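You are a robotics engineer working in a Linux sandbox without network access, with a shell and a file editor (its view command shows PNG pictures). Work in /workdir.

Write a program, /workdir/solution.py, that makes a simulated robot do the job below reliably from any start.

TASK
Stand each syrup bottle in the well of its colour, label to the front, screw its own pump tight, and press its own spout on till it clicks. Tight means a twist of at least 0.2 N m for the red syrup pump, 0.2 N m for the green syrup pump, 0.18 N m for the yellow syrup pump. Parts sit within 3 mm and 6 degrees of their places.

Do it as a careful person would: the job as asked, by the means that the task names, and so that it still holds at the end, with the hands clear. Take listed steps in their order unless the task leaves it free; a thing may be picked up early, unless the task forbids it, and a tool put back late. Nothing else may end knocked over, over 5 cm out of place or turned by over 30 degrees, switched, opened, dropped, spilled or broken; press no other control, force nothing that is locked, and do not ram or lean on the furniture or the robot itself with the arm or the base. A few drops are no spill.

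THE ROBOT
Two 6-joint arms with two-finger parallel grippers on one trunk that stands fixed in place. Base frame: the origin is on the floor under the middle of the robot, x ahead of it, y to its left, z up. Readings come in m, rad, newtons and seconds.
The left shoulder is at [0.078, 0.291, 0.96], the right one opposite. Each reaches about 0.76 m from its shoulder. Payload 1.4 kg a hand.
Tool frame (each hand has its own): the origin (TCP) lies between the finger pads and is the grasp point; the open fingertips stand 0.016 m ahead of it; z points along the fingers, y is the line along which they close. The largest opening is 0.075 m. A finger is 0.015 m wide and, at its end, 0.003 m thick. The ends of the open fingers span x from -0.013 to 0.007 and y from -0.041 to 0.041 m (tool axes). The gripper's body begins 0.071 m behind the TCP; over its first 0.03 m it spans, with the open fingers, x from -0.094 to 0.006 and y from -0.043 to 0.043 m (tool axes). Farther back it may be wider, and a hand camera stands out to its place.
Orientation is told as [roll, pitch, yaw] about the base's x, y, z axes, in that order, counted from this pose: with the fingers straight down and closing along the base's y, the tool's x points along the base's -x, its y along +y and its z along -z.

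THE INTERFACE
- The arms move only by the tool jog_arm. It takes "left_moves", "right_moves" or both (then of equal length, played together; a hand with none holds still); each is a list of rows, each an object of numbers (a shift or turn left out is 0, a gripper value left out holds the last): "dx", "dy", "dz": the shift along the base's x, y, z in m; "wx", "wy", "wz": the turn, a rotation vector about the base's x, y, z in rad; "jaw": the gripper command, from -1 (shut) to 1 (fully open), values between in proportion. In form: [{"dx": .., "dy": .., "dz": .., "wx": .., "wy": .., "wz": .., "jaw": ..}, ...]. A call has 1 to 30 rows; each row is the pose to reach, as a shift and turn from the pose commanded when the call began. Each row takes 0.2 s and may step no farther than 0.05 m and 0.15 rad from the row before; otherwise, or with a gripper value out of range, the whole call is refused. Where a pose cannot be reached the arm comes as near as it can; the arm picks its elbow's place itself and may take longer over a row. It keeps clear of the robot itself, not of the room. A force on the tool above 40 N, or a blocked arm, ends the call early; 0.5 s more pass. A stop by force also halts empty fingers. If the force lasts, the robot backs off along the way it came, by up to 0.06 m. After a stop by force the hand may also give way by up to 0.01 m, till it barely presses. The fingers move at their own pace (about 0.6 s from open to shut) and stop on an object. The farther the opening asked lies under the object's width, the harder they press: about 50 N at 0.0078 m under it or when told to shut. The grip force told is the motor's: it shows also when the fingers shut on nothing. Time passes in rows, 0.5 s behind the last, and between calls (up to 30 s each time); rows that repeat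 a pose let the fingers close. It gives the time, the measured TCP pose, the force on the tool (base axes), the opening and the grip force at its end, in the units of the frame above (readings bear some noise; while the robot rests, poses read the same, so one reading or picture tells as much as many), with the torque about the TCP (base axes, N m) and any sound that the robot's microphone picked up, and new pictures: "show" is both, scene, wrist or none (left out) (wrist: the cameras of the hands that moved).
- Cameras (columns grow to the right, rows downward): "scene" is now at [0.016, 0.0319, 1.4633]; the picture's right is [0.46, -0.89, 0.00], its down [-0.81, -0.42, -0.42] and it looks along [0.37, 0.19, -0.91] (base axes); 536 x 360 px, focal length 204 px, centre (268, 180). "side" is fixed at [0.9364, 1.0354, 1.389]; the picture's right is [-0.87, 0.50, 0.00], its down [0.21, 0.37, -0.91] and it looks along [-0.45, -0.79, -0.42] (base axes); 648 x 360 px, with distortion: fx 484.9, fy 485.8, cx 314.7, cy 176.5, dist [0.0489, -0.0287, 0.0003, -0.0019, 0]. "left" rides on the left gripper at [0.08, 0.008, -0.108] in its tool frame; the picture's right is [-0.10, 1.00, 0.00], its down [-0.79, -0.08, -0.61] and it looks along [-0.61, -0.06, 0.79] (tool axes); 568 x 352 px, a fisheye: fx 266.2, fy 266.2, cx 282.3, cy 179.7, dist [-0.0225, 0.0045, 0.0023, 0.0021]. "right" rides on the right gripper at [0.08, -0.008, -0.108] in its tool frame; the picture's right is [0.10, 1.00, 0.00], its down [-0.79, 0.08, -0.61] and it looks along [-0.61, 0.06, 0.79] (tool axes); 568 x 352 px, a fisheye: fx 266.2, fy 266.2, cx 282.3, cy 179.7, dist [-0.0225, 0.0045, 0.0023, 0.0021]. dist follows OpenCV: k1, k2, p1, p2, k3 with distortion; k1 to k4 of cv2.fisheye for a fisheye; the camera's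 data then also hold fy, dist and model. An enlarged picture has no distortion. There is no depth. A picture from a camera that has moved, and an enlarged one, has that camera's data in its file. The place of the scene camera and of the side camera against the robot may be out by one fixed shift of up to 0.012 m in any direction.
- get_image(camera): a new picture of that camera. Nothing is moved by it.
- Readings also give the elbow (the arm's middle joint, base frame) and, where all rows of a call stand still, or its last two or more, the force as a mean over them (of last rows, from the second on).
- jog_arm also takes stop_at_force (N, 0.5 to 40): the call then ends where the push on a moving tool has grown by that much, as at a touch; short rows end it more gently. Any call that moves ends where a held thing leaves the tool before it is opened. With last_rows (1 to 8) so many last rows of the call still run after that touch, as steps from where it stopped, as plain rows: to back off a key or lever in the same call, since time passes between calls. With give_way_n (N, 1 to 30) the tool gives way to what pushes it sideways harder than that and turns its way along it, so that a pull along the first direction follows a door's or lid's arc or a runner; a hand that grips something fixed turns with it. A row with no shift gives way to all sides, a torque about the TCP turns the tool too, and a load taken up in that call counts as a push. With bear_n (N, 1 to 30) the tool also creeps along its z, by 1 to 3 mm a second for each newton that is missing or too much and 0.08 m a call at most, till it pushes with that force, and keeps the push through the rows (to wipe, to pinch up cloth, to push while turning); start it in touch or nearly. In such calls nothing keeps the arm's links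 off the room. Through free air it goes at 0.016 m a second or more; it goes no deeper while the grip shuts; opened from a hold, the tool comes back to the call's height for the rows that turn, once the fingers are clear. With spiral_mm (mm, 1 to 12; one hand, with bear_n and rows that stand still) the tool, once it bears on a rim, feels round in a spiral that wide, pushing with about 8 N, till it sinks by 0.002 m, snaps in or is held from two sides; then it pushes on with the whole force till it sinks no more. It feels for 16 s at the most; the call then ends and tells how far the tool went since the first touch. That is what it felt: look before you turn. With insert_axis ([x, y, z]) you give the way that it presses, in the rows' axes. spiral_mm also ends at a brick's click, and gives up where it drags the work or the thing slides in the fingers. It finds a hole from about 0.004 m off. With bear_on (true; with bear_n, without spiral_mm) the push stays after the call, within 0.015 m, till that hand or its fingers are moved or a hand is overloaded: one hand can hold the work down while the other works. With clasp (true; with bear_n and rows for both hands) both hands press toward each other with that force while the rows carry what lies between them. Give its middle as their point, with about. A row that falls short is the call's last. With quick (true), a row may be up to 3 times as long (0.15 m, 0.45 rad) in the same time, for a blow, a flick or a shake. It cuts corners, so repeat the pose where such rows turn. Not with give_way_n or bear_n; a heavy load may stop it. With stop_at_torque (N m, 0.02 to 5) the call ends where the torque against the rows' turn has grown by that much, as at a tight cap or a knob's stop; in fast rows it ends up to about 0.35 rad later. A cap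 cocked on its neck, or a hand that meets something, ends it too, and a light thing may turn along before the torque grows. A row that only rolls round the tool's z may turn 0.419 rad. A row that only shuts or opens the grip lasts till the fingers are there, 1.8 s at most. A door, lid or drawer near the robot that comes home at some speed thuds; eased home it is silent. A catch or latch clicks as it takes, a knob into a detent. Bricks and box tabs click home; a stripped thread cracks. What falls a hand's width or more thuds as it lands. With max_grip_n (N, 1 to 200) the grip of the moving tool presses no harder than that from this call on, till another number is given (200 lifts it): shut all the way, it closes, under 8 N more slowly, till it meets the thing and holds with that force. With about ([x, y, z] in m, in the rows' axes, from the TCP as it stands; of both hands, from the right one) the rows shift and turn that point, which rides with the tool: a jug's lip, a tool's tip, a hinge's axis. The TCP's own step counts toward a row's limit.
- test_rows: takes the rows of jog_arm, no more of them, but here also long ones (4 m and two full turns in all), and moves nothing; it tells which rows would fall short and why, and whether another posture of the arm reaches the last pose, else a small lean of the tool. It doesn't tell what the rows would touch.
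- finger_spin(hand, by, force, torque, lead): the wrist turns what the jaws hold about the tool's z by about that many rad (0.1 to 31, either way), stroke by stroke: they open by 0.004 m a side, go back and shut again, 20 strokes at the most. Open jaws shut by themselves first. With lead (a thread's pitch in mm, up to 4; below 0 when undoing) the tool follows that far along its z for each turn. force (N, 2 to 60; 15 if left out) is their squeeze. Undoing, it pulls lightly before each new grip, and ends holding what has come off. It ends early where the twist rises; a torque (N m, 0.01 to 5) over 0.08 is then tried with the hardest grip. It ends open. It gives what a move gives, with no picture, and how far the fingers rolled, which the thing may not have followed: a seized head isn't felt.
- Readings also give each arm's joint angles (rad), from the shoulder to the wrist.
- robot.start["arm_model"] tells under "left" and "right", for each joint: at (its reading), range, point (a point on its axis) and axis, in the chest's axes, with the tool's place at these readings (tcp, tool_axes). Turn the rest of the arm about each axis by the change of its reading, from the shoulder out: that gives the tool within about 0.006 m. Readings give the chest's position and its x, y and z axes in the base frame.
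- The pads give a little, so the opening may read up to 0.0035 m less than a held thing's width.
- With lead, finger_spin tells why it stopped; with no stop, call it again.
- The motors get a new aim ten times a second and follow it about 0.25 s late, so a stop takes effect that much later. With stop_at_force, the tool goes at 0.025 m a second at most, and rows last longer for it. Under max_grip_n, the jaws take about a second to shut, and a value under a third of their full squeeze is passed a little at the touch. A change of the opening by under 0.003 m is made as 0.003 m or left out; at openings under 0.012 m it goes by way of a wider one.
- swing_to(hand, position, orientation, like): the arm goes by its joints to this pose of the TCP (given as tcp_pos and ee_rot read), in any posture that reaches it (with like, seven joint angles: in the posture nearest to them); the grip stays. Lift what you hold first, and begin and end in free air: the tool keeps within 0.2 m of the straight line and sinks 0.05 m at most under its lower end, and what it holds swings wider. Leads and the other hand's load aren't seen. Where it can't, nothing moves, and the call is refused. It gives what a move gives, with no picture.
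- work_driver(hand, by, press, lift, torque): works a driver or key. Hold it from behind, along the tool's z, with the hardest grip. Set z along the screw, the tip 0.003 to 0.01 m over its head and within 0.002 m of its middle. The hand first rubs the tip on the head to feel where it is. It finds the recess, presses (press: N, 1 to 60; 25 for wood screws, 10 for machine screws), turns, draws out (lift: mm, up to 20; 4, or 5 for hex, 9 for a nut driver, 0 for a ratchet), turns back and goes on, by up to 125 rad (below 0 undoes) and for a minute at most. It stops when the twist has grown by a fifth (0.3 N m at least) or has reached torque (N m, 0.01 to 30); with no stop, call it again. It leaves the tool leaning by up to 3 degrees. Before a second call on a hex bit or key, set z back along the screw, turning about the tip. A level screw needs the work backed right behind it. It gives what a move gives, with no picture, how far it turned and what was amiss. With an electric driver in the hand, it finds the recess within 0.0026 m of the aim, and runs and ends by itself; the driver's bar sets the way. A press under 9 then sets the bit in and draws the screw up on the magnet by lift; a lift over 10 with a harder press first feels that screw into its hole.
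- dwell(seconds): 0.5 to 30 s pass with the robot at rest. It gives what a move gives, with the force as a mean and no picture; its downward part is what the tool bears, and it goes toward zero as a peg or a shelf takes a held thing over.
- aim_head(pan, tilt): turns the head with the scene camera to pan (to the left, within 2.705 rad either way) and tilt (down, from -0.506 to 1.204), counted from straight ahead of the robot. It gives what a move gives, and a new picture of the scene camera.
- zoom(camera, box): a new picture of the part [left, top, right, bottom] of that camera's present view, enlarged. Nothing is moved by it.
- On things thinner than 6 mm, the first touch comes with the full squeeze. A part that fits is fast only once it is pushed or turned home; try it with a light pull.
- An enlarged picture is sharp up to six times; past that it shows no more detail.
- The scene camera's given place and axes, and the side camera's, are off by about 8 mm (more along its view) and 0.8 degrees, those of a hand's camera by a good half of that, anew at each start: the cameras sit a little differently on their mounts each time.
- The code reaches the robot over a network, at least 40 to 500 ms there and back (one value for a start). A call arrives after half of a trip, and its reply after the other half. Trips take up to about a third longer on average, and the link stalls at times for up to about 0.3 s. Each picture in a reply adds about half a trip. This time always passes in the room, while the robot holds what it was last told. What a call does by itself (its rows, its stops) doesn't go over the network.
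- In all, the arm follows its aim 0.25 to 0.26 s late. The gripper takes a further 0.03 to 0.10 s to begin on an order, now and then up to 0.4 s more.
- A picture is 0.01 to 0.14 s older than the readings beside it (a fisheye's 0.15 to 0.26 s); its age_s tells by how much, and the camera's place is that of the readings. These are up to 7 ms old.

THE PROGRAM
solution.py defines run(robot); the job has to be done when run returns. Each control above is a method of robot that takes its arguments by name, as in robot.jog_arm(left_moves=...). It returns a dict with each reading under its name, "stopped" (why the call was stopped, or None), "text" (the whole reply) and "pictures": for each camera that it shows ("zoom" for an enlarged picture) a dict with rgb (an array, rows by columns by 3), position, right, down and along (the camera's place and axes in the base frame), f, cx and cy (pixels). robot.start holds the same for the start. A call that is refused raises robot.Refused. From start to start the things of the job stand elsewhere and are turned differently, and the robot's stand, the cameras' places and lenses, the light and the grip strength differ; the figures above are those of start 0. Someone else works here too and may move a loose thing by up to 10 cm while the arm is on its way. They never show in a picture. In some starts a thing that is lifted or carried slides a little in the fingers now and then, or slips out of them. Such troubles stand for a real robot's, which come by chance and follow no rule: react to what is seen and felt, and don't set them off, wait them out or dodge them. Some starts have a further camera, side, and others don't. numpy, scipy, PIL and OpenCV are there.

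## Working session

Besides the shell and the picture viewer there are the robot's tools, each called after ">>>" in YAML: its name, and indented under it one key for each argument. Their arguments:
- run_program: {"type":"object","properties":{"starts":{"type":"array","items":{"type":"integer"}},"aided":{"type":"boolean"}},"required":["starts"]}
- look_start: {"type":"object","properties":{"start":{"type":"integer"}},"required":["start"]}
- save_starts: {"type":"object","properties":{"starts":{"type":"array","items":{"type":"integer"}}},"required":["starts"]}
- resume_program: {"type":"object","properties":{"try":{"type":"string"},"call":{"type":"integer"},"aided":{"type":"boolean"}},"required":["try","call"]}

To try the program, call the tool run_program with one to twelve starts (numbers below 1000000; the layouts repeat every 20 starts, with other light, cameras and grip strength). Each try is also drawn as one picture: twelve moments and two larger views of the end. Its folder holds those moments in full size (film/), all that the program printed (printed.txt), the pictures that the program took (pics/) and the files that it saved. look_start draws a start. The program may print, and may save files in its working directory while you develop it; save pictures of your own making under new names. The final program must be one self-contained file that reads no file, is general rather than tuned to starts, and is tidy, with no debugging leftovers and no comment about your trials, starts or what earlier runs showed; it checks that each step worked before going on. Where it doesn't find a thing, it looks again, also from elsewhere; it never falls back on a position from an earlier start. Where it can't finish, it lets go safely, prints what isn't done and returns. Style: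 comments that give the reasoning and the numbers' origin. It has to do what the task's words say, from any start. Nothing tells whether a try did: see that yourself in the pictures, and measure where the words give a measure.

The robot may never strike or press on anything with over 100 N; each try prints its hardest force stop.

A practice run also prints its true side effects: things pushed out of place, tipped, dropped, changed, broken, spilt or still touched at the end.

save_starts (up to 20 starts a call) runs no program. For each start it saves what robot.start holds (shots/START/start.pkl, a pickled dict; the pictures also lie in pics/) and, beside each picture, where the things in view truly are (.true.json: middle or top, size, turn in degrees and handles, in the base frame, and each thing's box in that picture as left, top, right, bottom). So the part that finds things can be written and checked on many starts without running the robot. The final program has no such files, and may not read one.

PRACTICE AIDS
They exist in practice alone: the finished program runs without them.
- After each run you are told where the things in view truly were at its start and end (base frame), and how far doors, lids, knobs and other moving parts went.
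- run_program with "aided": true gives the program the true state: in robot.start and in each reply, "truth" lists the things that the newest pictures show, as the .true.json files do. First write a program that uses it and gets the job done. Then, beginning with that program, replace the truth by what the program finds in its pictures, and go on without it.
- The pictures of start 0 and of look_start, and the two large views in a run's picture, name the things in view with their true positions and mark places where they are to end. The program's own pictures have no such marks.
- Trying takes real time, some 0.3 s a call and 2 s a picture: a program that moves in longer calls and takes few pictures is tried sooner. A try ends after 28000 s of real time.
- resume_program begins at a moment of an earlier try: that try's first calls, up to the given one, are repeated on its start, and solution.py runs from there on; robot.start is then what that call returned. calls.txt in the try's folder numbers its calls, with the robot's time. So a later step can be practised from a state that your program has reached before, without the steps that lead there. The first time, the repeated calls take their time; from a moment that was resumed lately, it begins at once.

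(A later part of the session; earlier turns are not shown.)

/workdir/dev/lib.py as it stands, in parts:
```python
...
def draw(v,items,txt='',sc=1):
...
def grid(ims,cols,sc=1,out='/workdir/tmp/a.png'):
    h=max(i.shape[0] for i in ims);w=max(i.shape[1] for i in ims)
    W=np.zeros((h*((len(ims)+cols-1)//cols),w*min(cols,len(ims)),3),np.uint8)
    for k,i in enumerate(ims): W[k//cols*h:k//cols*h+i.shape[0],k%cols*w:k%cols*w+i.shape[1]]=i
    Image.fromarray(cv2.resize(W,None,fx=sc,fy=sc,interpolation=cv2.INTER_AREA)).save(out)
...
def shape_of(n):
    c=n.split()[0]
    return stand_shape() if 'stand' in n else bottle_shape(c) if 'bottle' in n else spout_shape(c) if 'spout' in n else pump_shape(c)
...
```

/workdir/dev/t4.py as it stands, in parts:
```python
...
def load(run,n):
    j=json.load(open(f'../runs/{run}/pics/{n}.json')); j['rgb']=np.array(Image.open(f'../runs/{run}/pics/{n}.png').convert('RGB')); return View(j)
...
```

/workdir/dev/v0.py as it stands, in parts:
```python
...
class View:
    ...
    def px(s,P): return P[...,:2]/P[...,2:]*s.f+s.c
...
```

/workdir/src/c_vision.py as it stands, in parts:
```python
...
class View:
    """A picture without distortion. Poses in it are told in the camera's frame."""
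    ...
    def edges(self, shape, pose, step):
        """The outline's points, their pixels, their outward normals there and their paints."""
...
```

```bash
cd /workdir; cat src/a_geom.py src/b_shapes.py
```

```text
import itertools
from collections import namedtuple

import cv2
import numpy as np
from scipy.spatial.transform import Rotation

MM = 1e-3
DEG = np.pi / 180
COLOURS = ("red", "green", "yellow")
UP = np.array([0.0, 0.0, 1.0])


# ---------------------------------------------------------------- poses (4 x 4 matrices)

def turn(vector):
    return Rotation.from_rotvec(vector).as_matrix()


def turn_vector(matrix):
    return Rotation.from_matrix(matrix[:3, :3]).as_rotvec()


def frame(place=(0, 0, 0), axes=np.eye(3)):
    pose = np.eye(4)
    pose[:3, :3], pose[:3, 3] = axes, place
    return pose


def upright(place, yaw=0.0):
    return frame(place, turn(yaw * UP))


def inverse(pose):
    return frame(-pose[:3, :3].T @ pose[:3, 3], pose[:3, :3].T)


def carry(pose, points):
    return np.asarray(points) @ pose[:3, :3].T + pose[:3, 3]


def shifted(pose, shift):
    return frame(shift) @ pose


def unit(vector):
    return vector / np.linalg.norm(vector, axis=-1, keepdims=True)


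def wrap(angle):
    return (angle + np.pi) % (2 * np.pi) - np.pi


def heading(angle):
    return np.array([np.cos(angle), np.sin(angle), 0.0])


def yaw_of(pose):
    """The turn about the vertical of a pose that is nearly upright."""
    return np.arctan2(pose[1, 0] - pose[0, 1], pose[0, 0] + pose[1, 1])


def swing(start, end):
    """The smallest rotation that takes one direction to another."""
    axis = np.cross(unit(start), unit(end))
    size = np.linalg.norm(axis)
    return turn(axis * np.arctan2(size, unit(start) @ unit(end)) / max(size, 1e-12))


def lean_of(pose):
    return np.arccos(np.clip(pose[2, 2], -1, 1))


def apart(a, b):
    """The distance and the angle between two poses."""
    return np.linalg.norm(a[:3, 3] - b[:3, 3]), np.linalg.norm(turn_vector(inverse(a) @ b))


# ---------------------------------------------------------------- the things' shapes
#
# A shape is a list of convex pieces, each a cloud of points with a paint. All sizes are in mm,
# measured in enlarged pictures. A thing's z is up and its x points from its front to its back.
# A piece hides the outline of the pieces of its own and of lower layers. One with a `facing`
# is flat and shows from that side only. The paint "edge" stands for any contrast at all, and a
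# "cover" only hides.

Piece = namedtuple("Piece", "points paint layer facing")

WELL_PITCH = 85 * MM
WELL_DEPTH = 33 * MM
STAND_HEIGHT = 37 * MM
BOTTLE_WIDTH = 48 * MM
BOTTLE_HEIGHT = 120 * MM
COLLAR_WIDTH = 34 * MM
TUBE_LENGTH = 95 * MM           # below the collar's lower edge, the pump's origin
PUMP_HEIGHT = 44 * MM           # above it
HEAD_WIDTH = 28 * MM
SPOUT_HEIGHT = 21.5 * MM


def piece(points, paint, layer=0, facing=None):
    return Piece(np.array(points, float) * MM, paint, layer, facing)


def ring(radius, z, square=0.0):
    """A circle, or with `square` a square of that half-width whose corners have that radius."""
    angles = (np.arange(48) + 0.5) * np.pi / 24
    around = np.c_[np.cos(angles), np.sin(angles)]
    return np.c_[around * radius + np.sign(around) * max(square - radius, 0), np.full(48, z)]


def drum(radius, low, high):
    return np.vstack([ring(radius, low), ring(radius, high)])


def rod(start, end, radius):
    circle = ring(radius, 0) @ swing(UP, np.subtract(end, start)).T
    return np.vstack([circle + start, circle + end])


def box(xs, ys, zs):
    return np.array(list(itertools.product(xs, ys, zs)), float)


def placed(shape, pose, paint=None, rise=0):
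    """A shape as a part of a larger one."""
    return [Piece(carry(pose, p.points), paint or p.paint, p.layer + rise,
                  None if p.facing is None else pose[:3, :3] @ p.facing) for p in shape]


def well(colour):
    """Where a bottle's foot belongs, seen from the middle of the stand's top."""
    return frame([0, (1 - COLOURS.index(colour)) * WELL_PITCH, -WELL_DEPTH])


def stand_shape():
    shape = [piece(box((-41, 41), (-124, 124), (-32, 0)), "wood"),
             piece(box((-41, 41), (-124, 124), (0,)), "edge", 1)]
    for colour in COLOURS:
        y = well(colour)[1, 3] / MM
        shape += [piece(box((-24.85, 24.85), (y - 24.85, y + 24.85), (0,)), "edge", 2),
                  piece(box((-39, -29), (y - 27, y + 27), (0,)), colour, 2),
                  piece(box((-41,), (y - 27, y + 27), (-27, -8)), colour, 2, (-1, 0, 0))]
    return shape


def bottle_shape(colour=None):
    """The bottle from its foot up; without a colour, the glass alone."""
    shape = [piece(np.vstack([ring(5, 0, 24), ring(5, 88, 24), ring(13.5, 104)]), "glass"),
             piece(drum(13.5, 104, 120), "glass"),
             piece(ring(13.5, 120), "glass", 1)]
    if colour:
        shape.append(piece(box((-24.2,), (-18, 18), (39, 85)), colour, 2, (-1, 0, 0)))
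    return shape


def pump_shape(colour):
    return [piece(drum(3, -95, -24), "edge"),
            piece(np.vstack([drum(7, -17, 0), ring(3, -24)]), "cover"),
            piece(drum(17, 0, 18.5), colour, 1),
            piece(drum(10, 18.5, 24), colour, 1),
            piece(drum(6.5, 24, 35), "edge", 2),
            piece(np.vstack([drum(4, 35, 43), ring(2.8, 44)]), "edge", 2)]


def spout_shape(colour):
    return [piece(drum(8, 0, 13), colour),
            piece(drum(14, 13, 21.5), colour),
            piece(rod((-12, 0, 16), (-34, 0, 16), 3.5), colour),
            piece(rod((-34, 0, 16), (-41, 0, 10), 3.2), colour)]


def rack_shape():
    return [piece(box((-120, 120), (-22, 22), (-8, 0)), "glass")]


def finger_shape(opening):
    """Both fingers in the tool's frame: the thin end, and the wedge behind it."""
    shape = []
    for side in (-1, 1):
        def cut(z, back, thick):
            return box((back, 5), side * (opening / MM / 2 + np.array([0, thick])), (z,))
        knee = cut(-10.5, -26, 7.8)
        shape += [piece(np.vstack([cut(16, -5.5, 3), cut(2, -19, 5.5), knee]), "black"),
                  piece(np.vstack([knee, cut(-50, -52, 24)]), "black")]
    return shape


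def outline(shape, eye, step):
    """Points on the shape's edges as they show from `eye`, about `step` apart.

    Gives the points, their tangents and their paints. A convex piece's edge is the hull of its
    picture; that is taken through a lens aimed at the shape, so that no point lies behind it.
    """
    lens = swing(UP, unit(np.vstack([p.points for p in shape]) - eye).mean(0))

    def flat(points):
        rays = (points - eye) @ lens
        return rays[:, :2] / np.maximum(rays[:, 2:], 1e-3)

    loops = []
    for p in shape:
        if p.facing is None or unit(eye - p.points.mean(0)) @ p.facing > 0.15:
            hull = cv2.convexHull(np.float32(flat(p.points) * 1e3), returnPoints=False)[:, 0]
            loop = p.points[np.r_[hull, hull[0]]]
            corners = flat(loop)
            outward = unit(np.diff(corners, axis=0) @ [[0, -1], [1, 0]] + 1e-12)
            loops.append((p, loop, outward, (outward * corners[1:]).sum(1)))
    points, tangents, paints = [np.zeros((0, 3))], [np.zeros((0, 3))], []
    for p, loop, _, _ in loops:
        if p.paint == "cover":
            continue
        run = np.r_[0, np.cumsum(np.linalg.norm(np.diff(loop, axis=0), axis=1))]
        stops = np.arange(step / 2, run[-1], step)
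        side = np.searchsorted(run, stops) - 1
        along = unit(loop[side + 1] - loop[side])
        spots = loop[side] + along * (stops - run[side])[:, None]
        seen = np.ones(len(spots), bool)
        margin = 0.5 * MM / np.linalg.norm(spots.mean(0) - eye)
        for other, _, outward, reach in loops:
            if other is not p and other.layer >= p.layer:
                seen &= (flat(spots) @ outward.T - reach).max(1) > margin
        points.append(spots[seen])
        tangents.append(along[seen])
        paints += [p.paint] * seen.sum()
    return np.vstack(points), np.vstack(tangents), np.array(paints)
```

```bash
cd /workdir; cat src/c_vision.py
```

```text
# ---------------------------------------------------------------- fitting shapes to pictures

Fit = namedtuple("Fit", "pose score shown")
PAINTS = COLOURS + ("wood", "glass", "black")
SEARCHED = 160          # outline points that a coarse search scores
NO_FIT = Fit(None, 0.0, 0.0)


def ramp(values, low, high):
    return np.clip((values - low) / (high - low), 0, 1)


def freedom(lean, yaw, across, height, pivot=(0, 0, 0)):
    """How far a pose may be out, as one-sigma twists in the thing's own frame."""
    twists = np.diag([lean, lean, yaw, across, across, height])
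    twists[3:, :3] = np.cross(pivot, twists[:3, :3].T).T
    return twists


def twisted(pose, twist):
    return pose @ frame(twist[3:], turn(twist[:3]))


class View:
    """A picture without distortion. Poses in it are told in the camera's frame."""

    def __init__(self, picture):
        self.focal = picture["f"]
        self.centre = np.array([picture["cx"], picture["cy"]]) - 0.5
        left, _, right = np.linalg.svd(np.c_[picture["right"], picture["down"], picture["along"]])
        self.camera = frame(picture["position"], left @ right)
        self.rgb = cv2.GaussianBlur(np.float32(picture["rgb"]), (0, 0), 0.8)
        self.size = np.array(self.rgb.shape[1::-1])
        self.open = np.ones(self.rgb.shape[:2], np.uint8)
        self.maps = self.paint_maps()

    def paint_maps(self):
        """For each paint, a picture that is higher by about 1 inside it than outside."""
        # The table, the card and the floor are grey, which tells the light's cast.
        pixels = self.rgb[::4, ::4].reshape(-1, 3)
        top, low = pixels.max(1), pixels.min(1)
        grey = pixels[(low > 45) & (top < 240) & (low > 0.8 * top)]
        cast = np.median(grey / grey.mean(1, keepdims=True), 0) if len(grey) > 200 else np.ones(3)
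        r, g, b = cv2.split(self.rgb / np.float32(cast))
        top, low = np.maximum(np.maximum(r, g), b) + 8, np.minimum(np.minimum(r, g), b) + 8
        # Hue is the colour's lead over the other channels as a share of the brightness, so
        # shade leaves it alone. The pink trays reach 0.3 in red and the wood 0.45 in yellow.
        warm = (np.minimum(r, g) - b) / top
        tan = ramp(r - g, -0.04 * top, 0.02 * top)
        return {"red": ramp((r - np.maximum(g, b)) / top, 0.3, 0.5) * ramp(warm, 0.3, 0.2),
                "green": ramp((g - np.maximum(r, b)) / top, 0.1, 0.3),
                "yellow": ramp(warm, 0.36, 0.54) * tan,
                "wood": ramp(warm, 0.06, 0.18) * tan,
                # Frosted glass adds a white haze, which lifts the darkest channel by a tenth.
                "glass": np.log(low) / 0.12,
                "black": -np.log(top) / 0.6}

    def project(self, points):
        return points[..., :2] / np.maximum(points[..., 2:], 1e-3) * self.focal + self.centre

    def ray(self, pixel):
        return np.r_[(pixel - self.centre) / self.focal, 1]

    def hide(self, shape, pose, margin=1.5 * MM):
        """Leaves what lies behind this shape out of all later fits."""
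        for p in shape:
            points = carry(pose, p.points)
            if points[:, 2].min() > 0.01:
                hull = cv2.convexHull(np.int32(self.project(points)))
                cv2.fillConvexPoly(self.open, hull, 0)
                width = 2 * margin * self.focal / points[:, 2].mean()
                cv2.polylines(self.open, [hull], True, 0, max(1, int(width)))

    def shows(self, pixels):
        spots = np.clip(np.int32(pixels + 0.5), 0, self.size - 1)
        inside = ((pixels > 2) & (pixels < self.size - 3)).all(-1)
        return inside & (self.open[spots[..., 1], spots[..., 0]] > 0)

    def edges(self, shape, pose, step):
        """The outline's points, their pixels, their outward normals there and their paints."""
        points, tangents, paints = outline(shape, inverse(pose)[:3, 3], step)
        ahead = carry(pose, points)[:, 2] > 0.02
        points, tangents, paints = points[ahead], tangents[ahead], paints[ahead]
        pixels = self.project(carry(pose, points))
        along = self.project(carry(pose, points + 0.1 * MM * tangents)) - pixels
        return points, pixels, unit(along @ [[0, -1], [1, 0]] + 1e-12), paints

    def contrast(self, shape, pose, twists, reach):
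        """For each twist of the pose, how well the paints end where the outline says.

        The paints are compared `reach` inside and outside of the outline.
        """
        points, _, normals, paints = self.edges(shape, pose, 2 * MM)
        chosen = np.flatnonzero(np.isin(paints, PAINTS))
        if len(chosen) < 8:
            return np.zeros(len(twists))
        chosen = chosen[::len(chosen) // SEARCHED + 1]
        points, normals, paints = points[chosen], normals[chosen], paints[chosen]
        spread = max(1.0, reach * self.focal / np.median(carry(pose, points)[:, 2]))
        axes = np.float32(pose[:3, :3] @ turn(twists[:, :3]))
        places = np.float32(carry(pose, twists[:, 3:]))
        total, weights = 0.0, 0.0
        for paint in set(paints):
            mine = paints == paint
            pixels = np.float32(self.project(
                np.float32(points[mine]) @ axes.transpose(0, 2, 1) + places[:, None]))
            level = self.blurred(paint, spread / 2)
            inner, outer = (cv2.remap(level, pixels + np.float32(s * spread * normals[mine]), None,
                                      cv2.INTER_LINEAR, borderMode=cv2.BORDER_REPLICATE)
                            for s in (-1, 1))
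            # Chance edges match glass far more often than they match a colour.
            weight = 0.5 if paint in ("glass", "wood") else 1.0
            total += weight * (np.clip(inner - outer, -0.3, 1) * self.shows(pixels)).sum(1)
            weights += weight * mine.sum()
        return total / weights

    def blurred(self, paint, sigma):
        key = (paint, round(2 * np.log2(sigma)))
        if key not in self.maps:
            self.maps[key] = cv2.GaussianBlur(self.maps[paint], (0, 0), 2 ** (key[1] / 2))
        return self.maps[key]

    def search(self, shape, pose, free, tries):
        """The best pose within about 2.5 sigma: random poses, then ever finer ones near the best."""
        chance = np.random.default_rng(0)
        amounts = chance.normal(size=(tries, 6)) * 1.2
        amounts[0] = 0
        arm = np.ptp(np.vstack([p.points for p in shape]), axis=0).max() / 2
        moves = np.linalg.norm(free[3:], axis=0) + arm * np.linalg.norm(free[:3], axis=0)
        for reach in (3 * MM, 2.4 * MM, 1.8 * MM, 1.3 * MM, 1 * MM):
            scores = self.contrast(shape, pose, amounts @ free.T, reach)
            scores -= 0.004 * (amounts ** 2).sum(1)
            best = amounts[np.argsort(-scores)[:16]]
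            steps = np.minimum(0.5, 0.8 * reach / np.maximum(moves, 1e-9))
            amounts = np.repeat(best, min(60, tries // 16), 0)
            amounts = np.vstack([best, amounts + chance.normal(size=amounts.shape) * steps])
        return twisted(pose, free @ best[0]), scores.max()

    def nearest_edges(self, pixels, normals, paints, span):
        """How far along each normal the fitting edge lies, and whether there is one."""
        offsets = np.arange(-span - 2, span + 2.1, 0.5)
        lines = pixels[:, None] + offsets[:, None] * normals[:, None]
        sideways = (normals @ [[0, 1], [-1, 0]])[:, None]

        def profile(image):
            return sum(cv2.remap(image, np.float32(lines + s * sideways), None, cv2.INTER_LINEAR,
                                 borderMode=cv2.BORDER_REPLICATE) for s in (-1.5, 0, 1.5)) / 3

        rgb = profile(self.rgb)
        slope = np.linalg.norm(rgb[:, 5:-3] - rgb[:, 3:-5], axis=2)
        merit = ramp(slope, 2, 14)
        for paint in set(paints) & set(PAINTS):
            mine = paints == paint
            level = profile(self.maps[paint])[mine]
            merit[mine] = ramp(level[:, :-8] - level[:, 8:], 0.1, 0.7)
            if paint == "glass":
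                slope[mine] = level[:, 3:-5] - level[:, 5:-3]
        before, here, after = slope[:, :-2], slope[:, 1:-1], slope[:, 2:]
        offsets = offsets[5:-5]
        merit = merit[:, 1:-1] * (here >= before) * (here > after)
        merit *= (0.7 + 0.3 * here / (here.max(1, keepdims=True) + 1e-6))
        merit *= np.exp(-(offsets / span) ** 2)
        at = np.arange(len(pixels)), merit.argmax(1)
        peak = (before - after)[at] / np.minimum((before - 2 * here + after)[at], -1e-6)
        return offsets[at[1]] + np.clip(peak, -1, 1) / 4, merit[at] > 0.08

    def refine(self, shape, pose, expected, free):
        """Draws the outline onto the picture's edges, to a part of a pixel."""
        stiffness = np.linalg.inv(free @ free.T + 1e-12 * np.eye(6))
        depth = np.linalg.norm(carry(pose, shape[0].points.mean(0)))
        step = np.clip(6 * depth / self.focal, 1 * MM, 4 * MM)
        for span in (8, 6, 4, 3, 2.5, 2.5):
            points, pixels, normals, paints = self.edges(shape, pose, step)
            shown = self.shows(pixels)
            if shown.sum() < 20:
                return NO_FIT
            points, pixels, normals, paints = (a[shown] for a in (points, pixels, normals, paints))
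            offsets, found = self.nearest_edges(pixels, normals, paints, span)
            target = (normals * pixels).sum(1) + offsets
            # Neighbouring points err together, so each counts as if good to 1.5 px only, and
            # the faint, doubled edges of glass to 3 px.
            trust = found / np.where(paints == "glass", 3.0, 1.5) ** 2
            for _ in range(4):
                seen = carry(pose, points)
                miss = target - (normals * self.project(seen)).sum(1)
                pull = np.c_[normals, -(normals * seen[:, :2]).sum(1) / seen[:, 2]]
                pull = (pull * self.focal / seen[:, 2:]) @ pose[:3, :3]
                slopes = np.c_[np.cross(points, pull), pull]
                weights = trust / (1 + (miss / (span / 4)) ** 2)
                back = inverse(pose) @ expected
                pose = twisted(pose, np.linalg.solve(
                    slopes.T * weights @ slopes + stiffness,
                    slopes.T * weights @ miss + stiffness @ np.r_[turn_vector(back), back[:3, 3]]))
        # The surest paint that is in view decides how good the fit is.
        judges = np.isin(paints, COLOURS)
        if judges.sum() < 20:
            judges = np.ones(len(paints), bool)
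        return Fit(pose, (found & (abs(miss) < 1.5))[judges].mean(), shown.mean())

    def find(self, shape, expected, free, tries=3000):
        return self.refine(shape, self.search(shape, expected, free, tries)[0], expected, free)
```

```bash
cd /workdir; cat dev/lib.py dev/base.py dev/t5.py dev/e5.py dev/kin.py
```

```text
import glob,pickle,json,time
from PIL import Image
for _f in sorted(glob.glob('/workdir/src/[a-y]_*.py')): exec(compile(open(_f).read(),_f,'exec'))
np.set_printoptions(precision=4,suppress=True,linewidth=200)
def draw(v,items,txt='',sc=1):
    im=np.clip(v.rgb,0,255).astype(np.uint8).copy(); im[v.open==0]//=2
    if sc!=1: im=cv2.resize(im,None,fx=sc,fy=sc,interpolation=cv2.INTER_CUBIC)
    for sh,T in items:
        if T is None: continue
        for u in v.edges(sh,T,np.linalg.norm(T[:3,3])/v.focal*7/sc)[1]:
            if abs(u).max()<5000: cv2.circle(im,tuple(np.round(((u+.5)*sc-.5)*16).astype(int)),12,(0,0,255),-1,cv2.LINE_AA,4)
    cv2.putText(im,txt,(4,18),0,0.6,(255,0,255),2)
    return im
def grid(ims,cols,sc=1,out='/workdir/tmp/a.png'):
    h=max(i.shape[0] for i in ims);w=max(i.shape[1] for i in ims)
    W=np.zeros((h*((len(ims)+cols-1)//cols),w*min(cols,len(ims)),3),np.uint8)
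    for k,i in enumerate(ims): W[k//cols*h:k//cols*h+i.shape[0],k%cols*w:k%cols*w+i.shape[1]]=i
    Image.fromarray(cv2.resize(W,None,fx=sc,fy=sc,interpolation=cv2.INTER_AREA)).save(out)
def true_pose(t):
    n=t['name']; c=np.array(t['centre']); y=(t['yaw']+90)*DEG
    if 'stand' in n: return upright([c[0],c[1],0.767],y)
    if 'bottle' in n: return upright(c-[0,0,0.06],y)
    if 'spout' in n: return upright(c-[0,0,0.011]+0.0145*heading(y)*0,y)
    return upright(c+[0,0,0.0255],y)
def shape_of(n):
    c=n.split()[0]
    return stand_shape() if 'stand' in n else bottle_shape(c) if 'bottle' in n else spout_shape(c) if 'spout' in n else pump_shape(c)
def pic(run,n):
    j=json.load(open(f'/workdir/runs/{run}/pics/{n}.json')); j['rgb']=np.array(Image.open(f'/workdir/runs/{run}/pics/{n}.png').convert('RGB')); return j
import numpy as np, pickle, cv2, time
from PIL import Image
from scipy.spatial.transform import Rotation as Rot
R0=np.diag([-1.,1.,-1.])
np.set_printoptions(precision=4,suppress=True,linewidth=200)
def rv(v): return Rot.from_rotvec(v).as_matrix()
def lg(R): return Rot.from_matrix(R).as_rotvec()
def hand_rot(az,tilt): return rv([0,0,az])@rv([0,-tilt,0])@R0
D=np.pi/180
class Bot:
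    def __init__(s,robot):
        s.r=robot; s.last=dict(robot.start); s.log=[('start',{},robot.start)]
        s.cmd={h:s.pose(h) for h in('left','right')}
    def call(s,name,tag='',**k):
        r=getattr(s.r,name)(**k)
        s.last.update({a:b for a,b in r.items()}); s.log.append((name+':'+tag,k,r)); return r
    def pose(s,h): return np.array(s.last[h+'_tcp_pos']),Rot.from_euler('xyz',s.last[h+'_ee_rot']).as_matrix()@R0
    def go(s,h,p,R=None,jaw=None,step=0.03,hold=1,tag='',**k):
        p0,Ra=s.cmd[h]; p=np.array(p,float); R=Ra if R is None else R
        d=p-p0; w=lg(R@Ra.T); n=int(max(1,np.ceil(np.linalg.norm(d)/step),np.ceil(np.linalg.norm(w)/min(0.14,step*4))))
        rows=[]
        for i in list(range(1,n+1))+[n]*hold:
            row=dict(zip(('dx','dy','dz','wx','wy','wz'),map(float,np.r_[d,w]*i/n)))
            if jaw is not None: row['jaw']=jaw
            rows.append(row)
        r=s.call('jog_arm',tag,**{h+'_moves':rows},**k); s.cmd[h]=(p,R)
        if r['stopped']: print('STOP',r['stopped']); s.cmd[h]=s.pose(h)
        return r
    def err(s,h):
        p,R=s.pose(h); return np.round((p-s.cmd[h][0])*1e3,1),np.round(lg(R@s.cmd[h][1].T)/D,2)
    def zoom(s,cam,box,tag=''): return s.call('zoom',tag,camera=cam,box=[int(b) for b in box])['pictures']['zoom']
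    def img(s,cam,tag=''): return s.call('get_image',tag,camera=cam)['pictures'][cam]
    def save(s): pickle.dump(s.log,open('log.pkl','wb'))
    def T(s,n):
        for t in s.last['truth']:
            if t['name']==n: return t

def run(robot):
    b=Bot(robot)
    try: exp(b)
    finally: b.save()
def show(b,h,n,cam='scene'):
    b.img(cam); t=b.T(n); print(n,t and (t['centre'],t['yaw'],t['tilt']),'tcp',b.pose(h)[0],b.last[h+'_grip_width'],b.last[h+'_gripper_force'],b.last[h+'_force'],b.last[h+'_ft_torque'])
from lib import *
import sys
ims=[];keep=[]
for run in sys.argv[1:]:
  L=pickle.load(open(f'../runs/{run}/log.pkl','rb')); T={}
  for n,k,r in L:
    for t in r.get('truth') or []: T[t['name']]=t
  for i,(n,k,r) in enumerate(L):
    name=n.split(':')[-1]
    if name not in T: continue
    v=View(r['pictures']['zoom']); sh=shape_of(name); E=inverse(v.camera)@true_pose(T[name]); t0=time.time()
    f=v.find(sh,E,freedom(3*DEG,3*DEG,0.015,0.01,np.vstack([p.points for p in sh]).mean(0)),8000)
    if f.pose is not None:
        W=v.camera@f.pose; print(i,name,'%.2f %.2f'%(f.score,f.shown),np.round((W[:3,3]-true_pose(T[name])[:3,3])*1e3,1),np.round(turn_vector(W@inverse(true_pose(T[name])))/DEG,1),'%.2fs'%(time.time()-t0))
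        keep.append((name,r['pictures']['zoom'],f))
    ims.append(draw(v,[(sh,f.pose)],f'{i} {f.score:.2f}'))
pickle.dump([(n,p,tuple(f)) for n,p,f in keep],open('../tmp/keep.pkl','wb'))
grid(ims[:16],4,0.75)
def exp(b):
    b.go('left',[0.22,0.50,1.02],hand_rot(40*D,10*D)); b.go('right',[0.22,-0.50,1.02],hand_rot(-40*D,10*D))
    p=b.call('aim_head',pan=0.2,tilt=1.0)['pictures']['scene']
    T={t['name']:t for t in b.last['truth']}
    f=p['f']; w=0.40*f; h=w*360/536
    for x0 in (268-2*w+2,266):
        for y0 in (180-2*h*0.9+2,178+2*h*0.1): b.zoom('scene',[x0,y0,x0+2*w,y0+2*h],'tile') if 0 else None
    w=0.8*f;h=w*360/536
    for x0 in (268-w+2,266):
        for y0 in (180-h*0.8,180-h*0.1): b.zoom('scene',[x0,y0,x0+w,y0+h],'tile')
    def look(h,n,z,daz,tilt,up,box):
        if n not in T: return
        c=np.array(T[n]['centre']); az=np.arctan2(c[1]-(0.3 if h=='left' else -0.3),c[0]-0.06)+daz*D
        back=np.array([np.cos(az),np.sin(az),0])*0.03
        b.go(h,np.r_[c[:2],z+up]-back,hand_rot(az,tilt*D),step=0.04); b.zoom(h,box,n)
    B=[164,10,404,250]
    look('left','red syrup bottle',0.81,0,25,0.1,B)
    look('left','red syrup bottle',0.81,-60,15,0.1,B)
    look('left','red syrup bottle',0.81,70,15,0.1,B)
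    look('left','yellow syrup bottle',0.81,-90,10,0.1,B)
    look('left','yellow syrup bottle',0.81,0,25,0.1,B)
    look('left','green syrup bottle',0.81,0,25,0.1,B)
    look('left','syrup stand',0.81,0,25,0.1,[124,0,444,240])
    b.go('left',[0.22,0.50,1.02],hand_rot(40*D,10*D),step=0.04)
    B=[194,30,374,210]
    look('right','green syrup pump',0.845,0,25,0.08,B)
    look('right','red syrup pump',0.845,0,30,0.08,B)
    look('right','yellow syrup pump',0.845,30,20,0.08,B)
    look('right','yellow pump spout',0.75,-30,25,0.18,[214,0,354,140])
    look('right','green pump spout',0.75,-25,25,0.18,[214,0,354,140])
    look('right','red pump spout',0.75,-25,25,0.18,[214,0,354,140])
    look('right','red pump spout',0.75,-35,25,0.06,B)
    look('right','red pump spout',0.75,-35,25,0.18,[214,0,354,140])
import numpy as np, pickle, json, glob
from scipy.spatial.transform import Rotation as Rot
R0=np.diag([-1.,1.,-1.])
def rv(v): return Rot.from_rotvec(v).as_matrix()
def hand_rot(az,tilt):
    return rv([0,0,az])@rv([0,-tilt,0])@R0
class Kin:
    def __init__(s,model,chest=(0,0,0.96)):
        k=[0,1,3,4,5,6]
        s.q0=np.array(model['at'])[k]; s.rng=np.array(model['range'])[k]
        s.pt=np.array(model['point'])[k]+chest; s.ax=np.array(model['axis'])[k]; s.ax/=np.linalg.norm(s.ax,axis=1)[:,None]
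        s.p0=np.array(model['tcp'])+chest; u,_,v=np.linalg.svd(np.array(model['tool_axes']).T); s.R0=u@v
    def fk(s,q,jac=False):
        R=np.eye(3);t=np.zeros(3);A=[];P=[]
        for i in range(6):
            A.append(R@s.ax[i]);P.append(R@s.pt[i]+t)
            Ri=rv(s.ax[i]*(q[i]-s.q0[i])); t=t+R@(s.pt[i]-Ri@s.pt[i]); R=R@Ri
        p=R@s.p0+t; Rt=R@s.R0
        if not jac: return p,Rt
        A=np.array(A);P=np.array(P)
        return p,Rt,np.vstack([np.cross(A,p-P).T,A.T])
    def ik(s,p,R,q=None):
        q=np.array(s.q0 if q is None else q,float)
        for it in range(60):
            pp,RR,J=s.fk(q,True)
            e=np.r_[p-pp,0.2*Rot.from_matrix(R@RR.T).as_rotvec()]
            if np.linalg.norm(e)<1e-4: return q
            J[3:]*=0.2
            d=np.linalg.solve(J.T@J+1e-4*np.eye(6),J.T@e)
            q=np.clip(q+d/max(1,np.abs(d).max()/0.4),s.rng[:,0],s.rng[:,1])
        return None
def truth(s):
    th={}
    for f in glob.glob(f'/workdir/shots/{s}/pics/*.true.json'):
        for t in json.load(open(f))['things']: th[t['name']]=t
    return th
```

View /workdir/start0/pics/000_side.png

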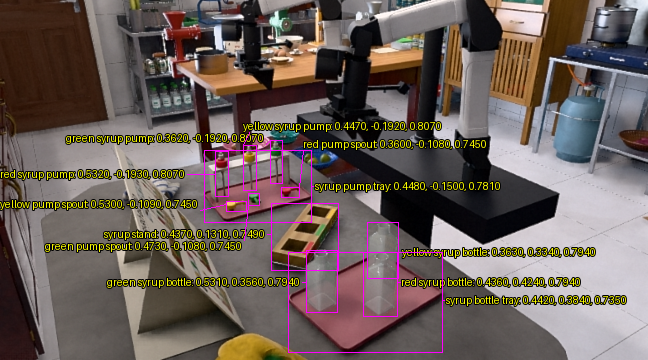

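```bash
cd /workdir; head -c 5000 tmp/summ.txt; cat dev/e2.py dev/e3.py; python3 -c "
import pickle
s=pickle.load(open('shots/0/start.pkl','rb'))
print(s.keys()); print(s['arm_model']['left']); print(s['text'])"; ls runs/009_start14
```

```text
== start 0 cams ['scene', 'right', 'left', 'side'] head [0.475, 1.14] chest [-0.0, 0.0002, 0.96] L [0.2933, 0.1601, 0.9779] R [0.264, -0.4597, 0.9773] scene f 204.0 (360, 536, 3) 266.2 (352, 568, 3)
   green pump spout       [0.473, -0.108, 0.745] [0.028, 0.057, 0.022] 173.0 0 [0.734, 0.755] 
   green syrup bottle     [0.531, 0.356, 0.794] [0.048, 0.048, 0.12] -83.0 0 [0.734, 0.854] 
   green syrup pump       [0.362, -0.192, 0.807] [0.034, 0.034, 0.139] -90.0 0 [0.738, 0.877] 
   red pump spout         [0.36, -0.108, 0.745] [0.028, 0.057, 0.022] -90.0 0 [0.734, 0.755] 
   red syrup bottle       [0.436, 0.424, 0.794] [0.048, 0.048, 0.12] -83.0 0 [0.734, 0.854] 
   red syrup pump         [0.532, -0.193, 0.807] [0.034, 0.034, 0.139] -90.0 0 [0.738, 0.877] 
   syrup bottle tray      [0.442, 0.384, 0.735] [0.19, 0.27, 0.011] -83.0 0 [0.73, 0.741] 
   syrup pump tray        [0.448, -0.15, 0.781] [0.19, 0.27, 0.103] -90.0 0 [0.73, 0.833] 
   syrup stand            [0.437, 0.131, 0.749] [0.25, 0.084, 0.037] -140.0 0 [0.73, 0.767] 
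   yellow pump spout      [0.53, -0.109, 0.745] [0.028, 0.057, 0.022] -90.0 0 [0.734, 0.755] 
   yellow syrup bottle    [0.363, 0.334, 0.794] [0.048, 0.048, 0.12] -83.0 0 [0.734, 0.854] 
   yellow syrup pump      [0.447, -0.192, 0.807] [0.034, 0.034, 0.139] -90.0 0 [0.738, 0.877] 
== start 1 cams ['scene', 'right', 'left', 'side'] head [0.36, 1.031] chest [0.0001, -0.0, 0.96] L [0.2996, 0.147, 0.9781] R [0.2718, -0.4437, 0.9986] scene f 266.5 (360, 536, 3) 266.2 (352, 568, 3)
   green pump spout       [0.427, -0.053, 0.745] [0.028, 0.057, 0.022] -87.0 0 [0.734, 0.755] 
   green syrup bottle     [0.532, 0.387, 0.794] [0.048, 0.048, 0.12] -77.0 0 [0.734, 0.854] 
   green syrup pump       [0.349, -0.141, 0.807] [0.034, 0.034, 0.139] -87.0 0 [0.738, 0.877] 
   red pump spout         [0.342, -0.058, 0.745] [0.028, 0.057, 0.022] -87.0 0 [0.734, 0.755] 
   red syrup bottle       [0.431, 0.446, 0.794] [0.048, 0.048, 0.12] -77.0 0 [0.734, 0.854] 
   red syrup pump         [0.518, -0.133, 0.807] [0.034, 0.034, 0.139] -87.0 0 [0.738, 0.877] 
   syrup bottle tray      [0.44, 0.407, 0.735] [0.19, 0.27, 0.011] -77.0 0 [0.73, 0.741] 
   syrup pump tray        [0.431, -0.095, 0.781] [0.19, 0.27, 0.103] -87.0 0 [0.73, 0.833] 
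   syrup stand            [0.419, 0.119, 0.749] [0.25, 0.084, 0.037] 162.0 0 [0.73, 0.767] 
   yellow pump spout      [0.512, -0.049, 0.745] [0.028, 0.057, 0.022] -87.0 0 [0.734, 0.755] 
   yellow syrup bottle    [0.366, 0.349, 0.794] [0.048, 0.048, 0.12] -77.0 0 [0.734, 0.854] 
   yellow syrup pump      [0.433, -0.137, 0.807] [0.034, 0.034, 0.139] -87.0 0 [0.738, 0.877] 
== start 2 cams ['scene', 'right', 'left', 'side'] head [0.278, 0.963] chest [-0.0, -0.0, 0.9601] L [0.2747, 0.4402, 0.9987] R [0.2457, -0.4794, 0.9771] scene f 252.9 (360, 536, 3) 266.2 (352, 568, 3)
   green pump spout       [0.474, -0.145, 0.745] [0.028, 0.057, 0.022] -86.0 0 [0.734, 0.755] 
   green syrup bottle     [0.547, 0.274, 0.794] [0.048, 0.048, 0.12] -101.0 0 [0.734, 0.854] 
   green syrup pump       [0.398, -0.236, 0.807] [0.034, 0.034, 0.139] -86.0 0 [0.738, 0.877] 
   red pump spout         [0.389, -0.152, 0.745] [0.028, 0.057, 0.022] -86.0 0 [0.734, 0.755] 
   red syrup bottle       [0.478, 0.369, 0.794] [0.048, 0.048, 0.12] -101.0 0 [0.734, 0.854] 
   red syrup pump         [0.568, -0.222, 0.807] [0.034, 0.034, 0.139] -86.0 0 [0.738, 0.877] 
   syrup bottle tray      [0.471, 0.329, 0.735] [0.19, 0.27, 0.011] -101.0 0 [0.73, 0.741] 
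   syrup pump tray        [0.48, -0.187, 0.781] [0.19, 0.27, 0.103] -86.0 0 [0.73, 0.833] 
   syrup stand            [0.493, 0.066, 0.749] [0.25, 0.084, 0.037] -119.0 0 [0.73, 0.767] 
   yellow pump spout      [0.559, -0.139, 0.745] [0.028, 0.057, 0.022] -86.0 0 [0.734, 0.755] 
   yellow syrup bottle    [0.38, 0.306, 0.794] [0.048, 0.048, 0.12] -101.0 0 [0.734, 0.854] 
   yellow syrup pump      [0.483, -0.229, 0.807] [0.034, 0.034, 0.139] -86.0 0 [0.738, 0.877] 
== start 3 cams ['scene', 'right', 'left', 'side'] head [-0.04, 0.993] chest [-0.0, 0.0001, 0.96] L [0.2626, 0.0746, 1.0169] R [0.2307, -0.492, 1.014] scene f 212.7 (360, 536, 3) 266.2 (352, 568, 3)
   green pump spout       [0.515, -0.196, 0.745] [0.028, 0.057, 0.022] -77.0 0 [0.734, 0.755] 
   green syrup bottle     [0.582, 0.244, 0.794] [0.048, 0.048, 0.12] -87.0 0 [0.734, 0.854] 
   green syrup pump       [0.417, -0.257, 0.807] [0.034, 0.034, 0.139] -94.0 0 [0.738, 0.877] 
   red pump spout         [0.42, -0.173, 0.745] [0.028, 0.057, 0.022] -94.0 0 [0.734, 0.755] 
   red syrup bottle       [0.493, 0.319, 0.794] [0.048, 0.048, 0.12] -87.0 0 [0.734, 0.854] 
   red syrup pump         [0.587, -0.269, 0.807] [0.034, 0.034, 0.139] -94.0 0 [0.738, 0.877] 
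   syrup bottle tray      [0.495, 0.279, 0.735] [0.19, 0.27, 0.011] -87.0 0 [0.73, 0.741] 
   syrup stand            [0.48, 0.014, 0.749] [0.25, 0.084, 0.037] -139.0 0 [0.73, 0.767] 
   yellow pump spout      [0.59, -0.185, 0.745] [0.028, 0.057, 0.022] -94.0 0 [0.7def run(robot):
    b=Bot(robot)
    try: exp(b)
    finally: b.save()
def show(b,h,n):
    b.img('scene'); t=b.T(n); print(n,t and (t['centre'],t['yaw'],t['tilt'],t['foot_top_z']),'tcp',b.pose(h)[0],b.last[h+'_grip_width'],b.last[h+'_gripper_force'],b.last[h+'_force'],b.last[h+'_ft_torque'])
def exp(b):
    T={t['name']:t for t in b.last['truth']}
    g=np.array(T['green syrup pump']['centre'])
    b.go('right',[0.33,-0.19,0.96],hand_rot(20*D,20*D))
    b.go('right',[g[0],g[1],0.91],hand_rot(20*D,30*D))
    b.zoom('right',[234,60,334,160],'pump')
    b.go('right',[g[0],g[1],0.845],step=0.015)
    b.zoom('right',[184,80,384,280],'pump')
    b.go('right',[g[0],g[1],0.845],jaw=-1,hold=4,max_grip_n=20)
    show(b,'right','green syrup pump')
    b.zoom('right',[184,80,384,280],'held')
    b.go('right',[g[0],g[1],0.97],step=0.015)
    show(b,'right','green syrup pump')
    b.zoom('right',[184,40,384,240],'held')
    b.zoom('right',[234,120,334,220],'held')
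    b.go('right',[0.35,0.0,0.95],hand_rot(50*D,30*D))
    show(b,'right','green syrup pump')
    # left looks from the side
    b.go('left',[0.3,0.3,1.0],hand_rot(-40*D,30*D))
    b.go('left',[0.30,0.13,0.95],hand_rot(-75*D,52*D))
    b.img('left'); b.zoom('left',[204,80,364,240],'side pump'); b.zoom('left',[244,140,324,220],'side pump')
    b.img('side')
    b.go('left',[0.3,0.3,1.0],hand_rot(-40*D,30*D))
    b.go('right',[g[0],g[1],0.97],hand_rot(20*D,30*D))
    y=np.array(T['yellow syrup bottle']['centre'])
    b.go('left',[y[0],y[1],0.92],hand_rot(-6*D,20*D))
    b.zoom('left',[204,0,364,160],'bottle')
    b.go('left',[y[0],y[1],0.81],step=0.015)
    b.zoom('left',[134,30,434,330],'bottle')
    b.go('left',[y[0],y[1],0.81],jaw=-1,hold=4,max_grip_n=20)
    show(b,'left','yellow syrup bottle')
    b.go('left',[y[0],y[1],0.93])
    show(b,'left','yellow syrup bottle')
    b.zoom('left',[134,30,434,330],'held bottle')
    b.go('left',[0.33,0.1,0.93],hand_rot(-6*D,20*D))
    show(b,'left','yellow syrup bottle')
    b.go('right',[0.30,-0.06,0.95],hand_rot(75*D,40*D))
    b.img('right')
    b.zoom('scene',[230,150,350,270])
    b.zoom('side',[260,120,420,280])
def exp(b):
    T={t['name']:t for t in b.last['truth']}
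    t=T['syrup stand']; a=t['yaw']*D; u=np.array([np.cos(a),np.sin(a),0]); c=np.array(t['centre'])
    p=c+u*0.0425; az=a+90*D
    b.go('left',[0.36,0.2,0.95],hand_rot(az,15*D))
    for dz,tl,daz,dx,dy in [(0.16,15,0,-0.05,0),(0.16,15,-40,-0.05,0),(0.16,15,-80,-0.05,0),(0.16,30,-40,-0.05,0),(0.16,0,-40,-0.05,0),(0.16,15,-40,-0.1,0.1),(0.16,15,-40,-0.1,-0.05),(0.10,15,-40,0,0),(0.10,15,0,0,0),(0.10,15,30,0,0)]:
        b.go('left',c+[dx,dy,dz],hand_rot(az+daz*D,tl*D)); b.zoom('left',[114,0,454,220],'calib')
    b.go('left',[p[0],p[1],0.82],hand_rot(az,15*D),jaw=0.6)
    b.go('left',[p[0],p[1],0.767],step=0.01,stop_at_force=8)
    b.img('left')
    b.go('left',[p[0],p[1],0.767],jaw=-1,hold=5,max_grip_n=50)
    show(b,'left','syrup stand')
    print(b.call('dwell',seconds=1)['left_force'])
    b.go('left',[p[0],p[1],0.785],step=0.005)
    print(b.call('dwell',seconds=1)['left_force'])
    show(b,'left','syrup stand')
    b.go('left',[p[0],p[1],0.767],step=0.005)
    b.go('left',[p[0]-0.04,p[1],0.767],hand_rot(az-20*D,15*D),step=0.005)
    show(b,'left','syrup stand')
    b.go('left',[p[0]-0.10,p[1],0.767],hand_rot(az-50*D,15*D),step=0.005)
    show(b,'left','syrup stand')
    p=b.cmd['left'][0]
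    b.go('left',p,jaw=0.6,hold=3)
    b.go('left',p+[0,0,0.15])
    show(b,'left','syrup stand')
dict_keys(['stopped', 'text', 'time_s', 'left_tcp_pos', 'left_ee_rot', 'left_force', 'left_ft_torque', 'left_grip_width', 'left_gripper_force', 'left_joint angles', 'left_elbow', 'right_tcp_pos', 'right_ee_rot', 'right_force', 'right_ft_torque', 'right_grip_width', 'right_gripper_force', 'right_joint angles', 'right_elbow', 'chest position', 'chest axes', 'head pan, tilt', 'pictures', 'arm_model'])
{'at': [0.46391, 0.1405, 0.0, 1.68285, 1.31249, 1.56155, 0.45501], 'range': [[-2.58309, 3.01942], [-1.53589, 2.05949], [0.0, 0.0], [0.03491, 3.05433], [-1.53589, 1.53589], [0.03491, 3.10669], [-2.05949, 2.05949]], 'point': [[0.06, 0.3, -0.0409], [0.0779, 0.291, 0.0], [0.0779, 0.291, 0.0], [0.111, 0.2745, 0.2614], [0.3365, 0.1616, 0.2583], [0.3722, 0.1438, 0.1845], [0.3369, 0.1611, 0.149]], 'axis': [[0.0, 0.0, -1.0], [0.4475, 0.8943, 0.0], [0.0, 0.0, 0.0], [0.4475, 0.8943, 0.0], [0.4475, 0.8943, 0.0], [0.8943, -0.4474, 0.0057], [-0.001, 0.0108, 0.9999]], 'slides': [False, False, False, False, False, False, False], 'tcp': [0.2931, 0.1601, 0.0179], 'tool_axes': [[-1.0, 0.0089, -0.0011], [0.0089, 0.9999, -0.0108], [0.001, -0.0108, -0.9999]]}
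time_s: 0.0
left_tcp_pos: [0.2933, 0.1601, 0.9779]
left_ee_rot: [-0.011, -0.002, -0.009]
left_force: [-0.4, -0.1, -0.2]
left_ft_torque: [0.02, 0.01, 0.01]
left_grip_width: 0.075
left_gripper_force: 0.0
left_joint angles: [0.464, 0.141, 0.0, 1.682, 1.312, 1.562, 0.456]
left_elbow: [0.1108, 0.2741, 1.2211]
right_tcp_pos: [0.264, -0.4597, 0.9773]
right_ee_rot: [-0.005, 0.002, -0.009]
right_force: [0.3, -0.4, 0.1]
right_ft_torque: [0.02, 0.01, 0.04]
right_grip_width: 0.075
right_gripper_force: 0.0
right_joint angles: [-0.571, 0.086, 0.0, 1.747, 1.307, 1.576, -0.56]
right_elbow: [0.0959, -0.3229, 1.223]
chest position: [-0.0, 0.0002, 0.96]
chest axes: [[1.0, 0.0, 0.0], [0.0, 1.0, 0.0], [0.0, 0.0, 1.0]]
head pan, tilt: [0.475, 1.14]
calls.txt
film
film.png
log.pkl
pics
printed.txt
solution.py
```

```bash
cd /workdir/dev; python3 t5.py 009_start14; cat > t6.py <<'E'
from lib import *
import sys
K=pickle.load(open('../tmp/keep.pkl','rb'))
ims=[]
for i in map(int,sys.argv[1:]):
    n,p,f=K[i]; v=View(p); sh=shape_of(n); px=v.edges(sh,f[0],0.002)[1]
    lo=np.clip(px.min(0)-20,0,None).astype(int); hi=np.minimum(px.max(0)+20,v.size).astype(int)
    sc=int(max(1,min(4,700//(hi-lo).max())))
    v.rgb=np.float32(p['rgb'])
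    ims.append(draw(v,[(sh,f[0])],sc=sc)[lo[1]*sc:hi[1]*sc,lo[0]*sc:hi[0]*sc])
grid(ims,3)
E
python3 t6.py 0 1 2 3 4 5
```

```text
9 red syrup bottle 0.81 1.00 [4.3 0.5 1.2] [ 0.3 -0.2 -3.2] 0.12s
11 red syrup bottle 0.96 1.00 [ 0.5 -6.4 -4.2] [-1.   0.5 -3.7] 0.13s
13 red syrup bottle 0.83 1.00 [-3.1 -0.1  3.7] [ 0.7  1.2 -1.8] 0.09s
15 yellow syrup bottle 0.70 1.00 [-1.2 -6.5  1.4] [-0.2  0.5 -1.2] 0.09s
17 yellow syrup bottle 1.00 1.00 [ 5.9 -0.4 -8.8] [ 0.1  1.1 -1.8] 0.13s
19 green syrup bottle 1.00 1.00 [  0.2  -1.3 -10. ] [ 0.1  1.6 -2.5] 0.14s
21 syrup stand 0.54 1.00 [-2.1  0.3  3.8] [ 0.1  0.8 -2. ] 0.17s
24 green syrup pump 0.83 1.00 [  0.    1.9 -10.4] [-0.6  4.3 -0.1] 0.07s
26 red syrup pump 0.87 0.74 [ -2.3   1.4 -11.4] [ 0.   5.  -0.3] 0.07s
28 yellow syrup pump 0.57 1.00 [-6.5  4.5 -8.3] [ 3.9  1.4 -0.2] 0.07s
30 yellow pump spout 0.04 1.00 [ 2.7 -9.7  0.5] [0.1 0.  0. ] 0.07s
32 green pump spout 0.85 1.00 [-10.6   8.3  -6.8] [ 0.3 -0.4 -0.7] 0.07s
34 red pump spout 0.70 1.00 [ 11.6  -3.8 -10.8] [ 0.   2.2 -0.9] 0.08s
36 red pump spout 0.58 1.00 [19.3 -1.1 -9.3] [ 0.3  3.4 -0.4] 0.08s
38 red pump spout 0.72 1.00 [  4.1 -10.7 -11.8] [-0.7  2.9 -0.2] 0.08s
```

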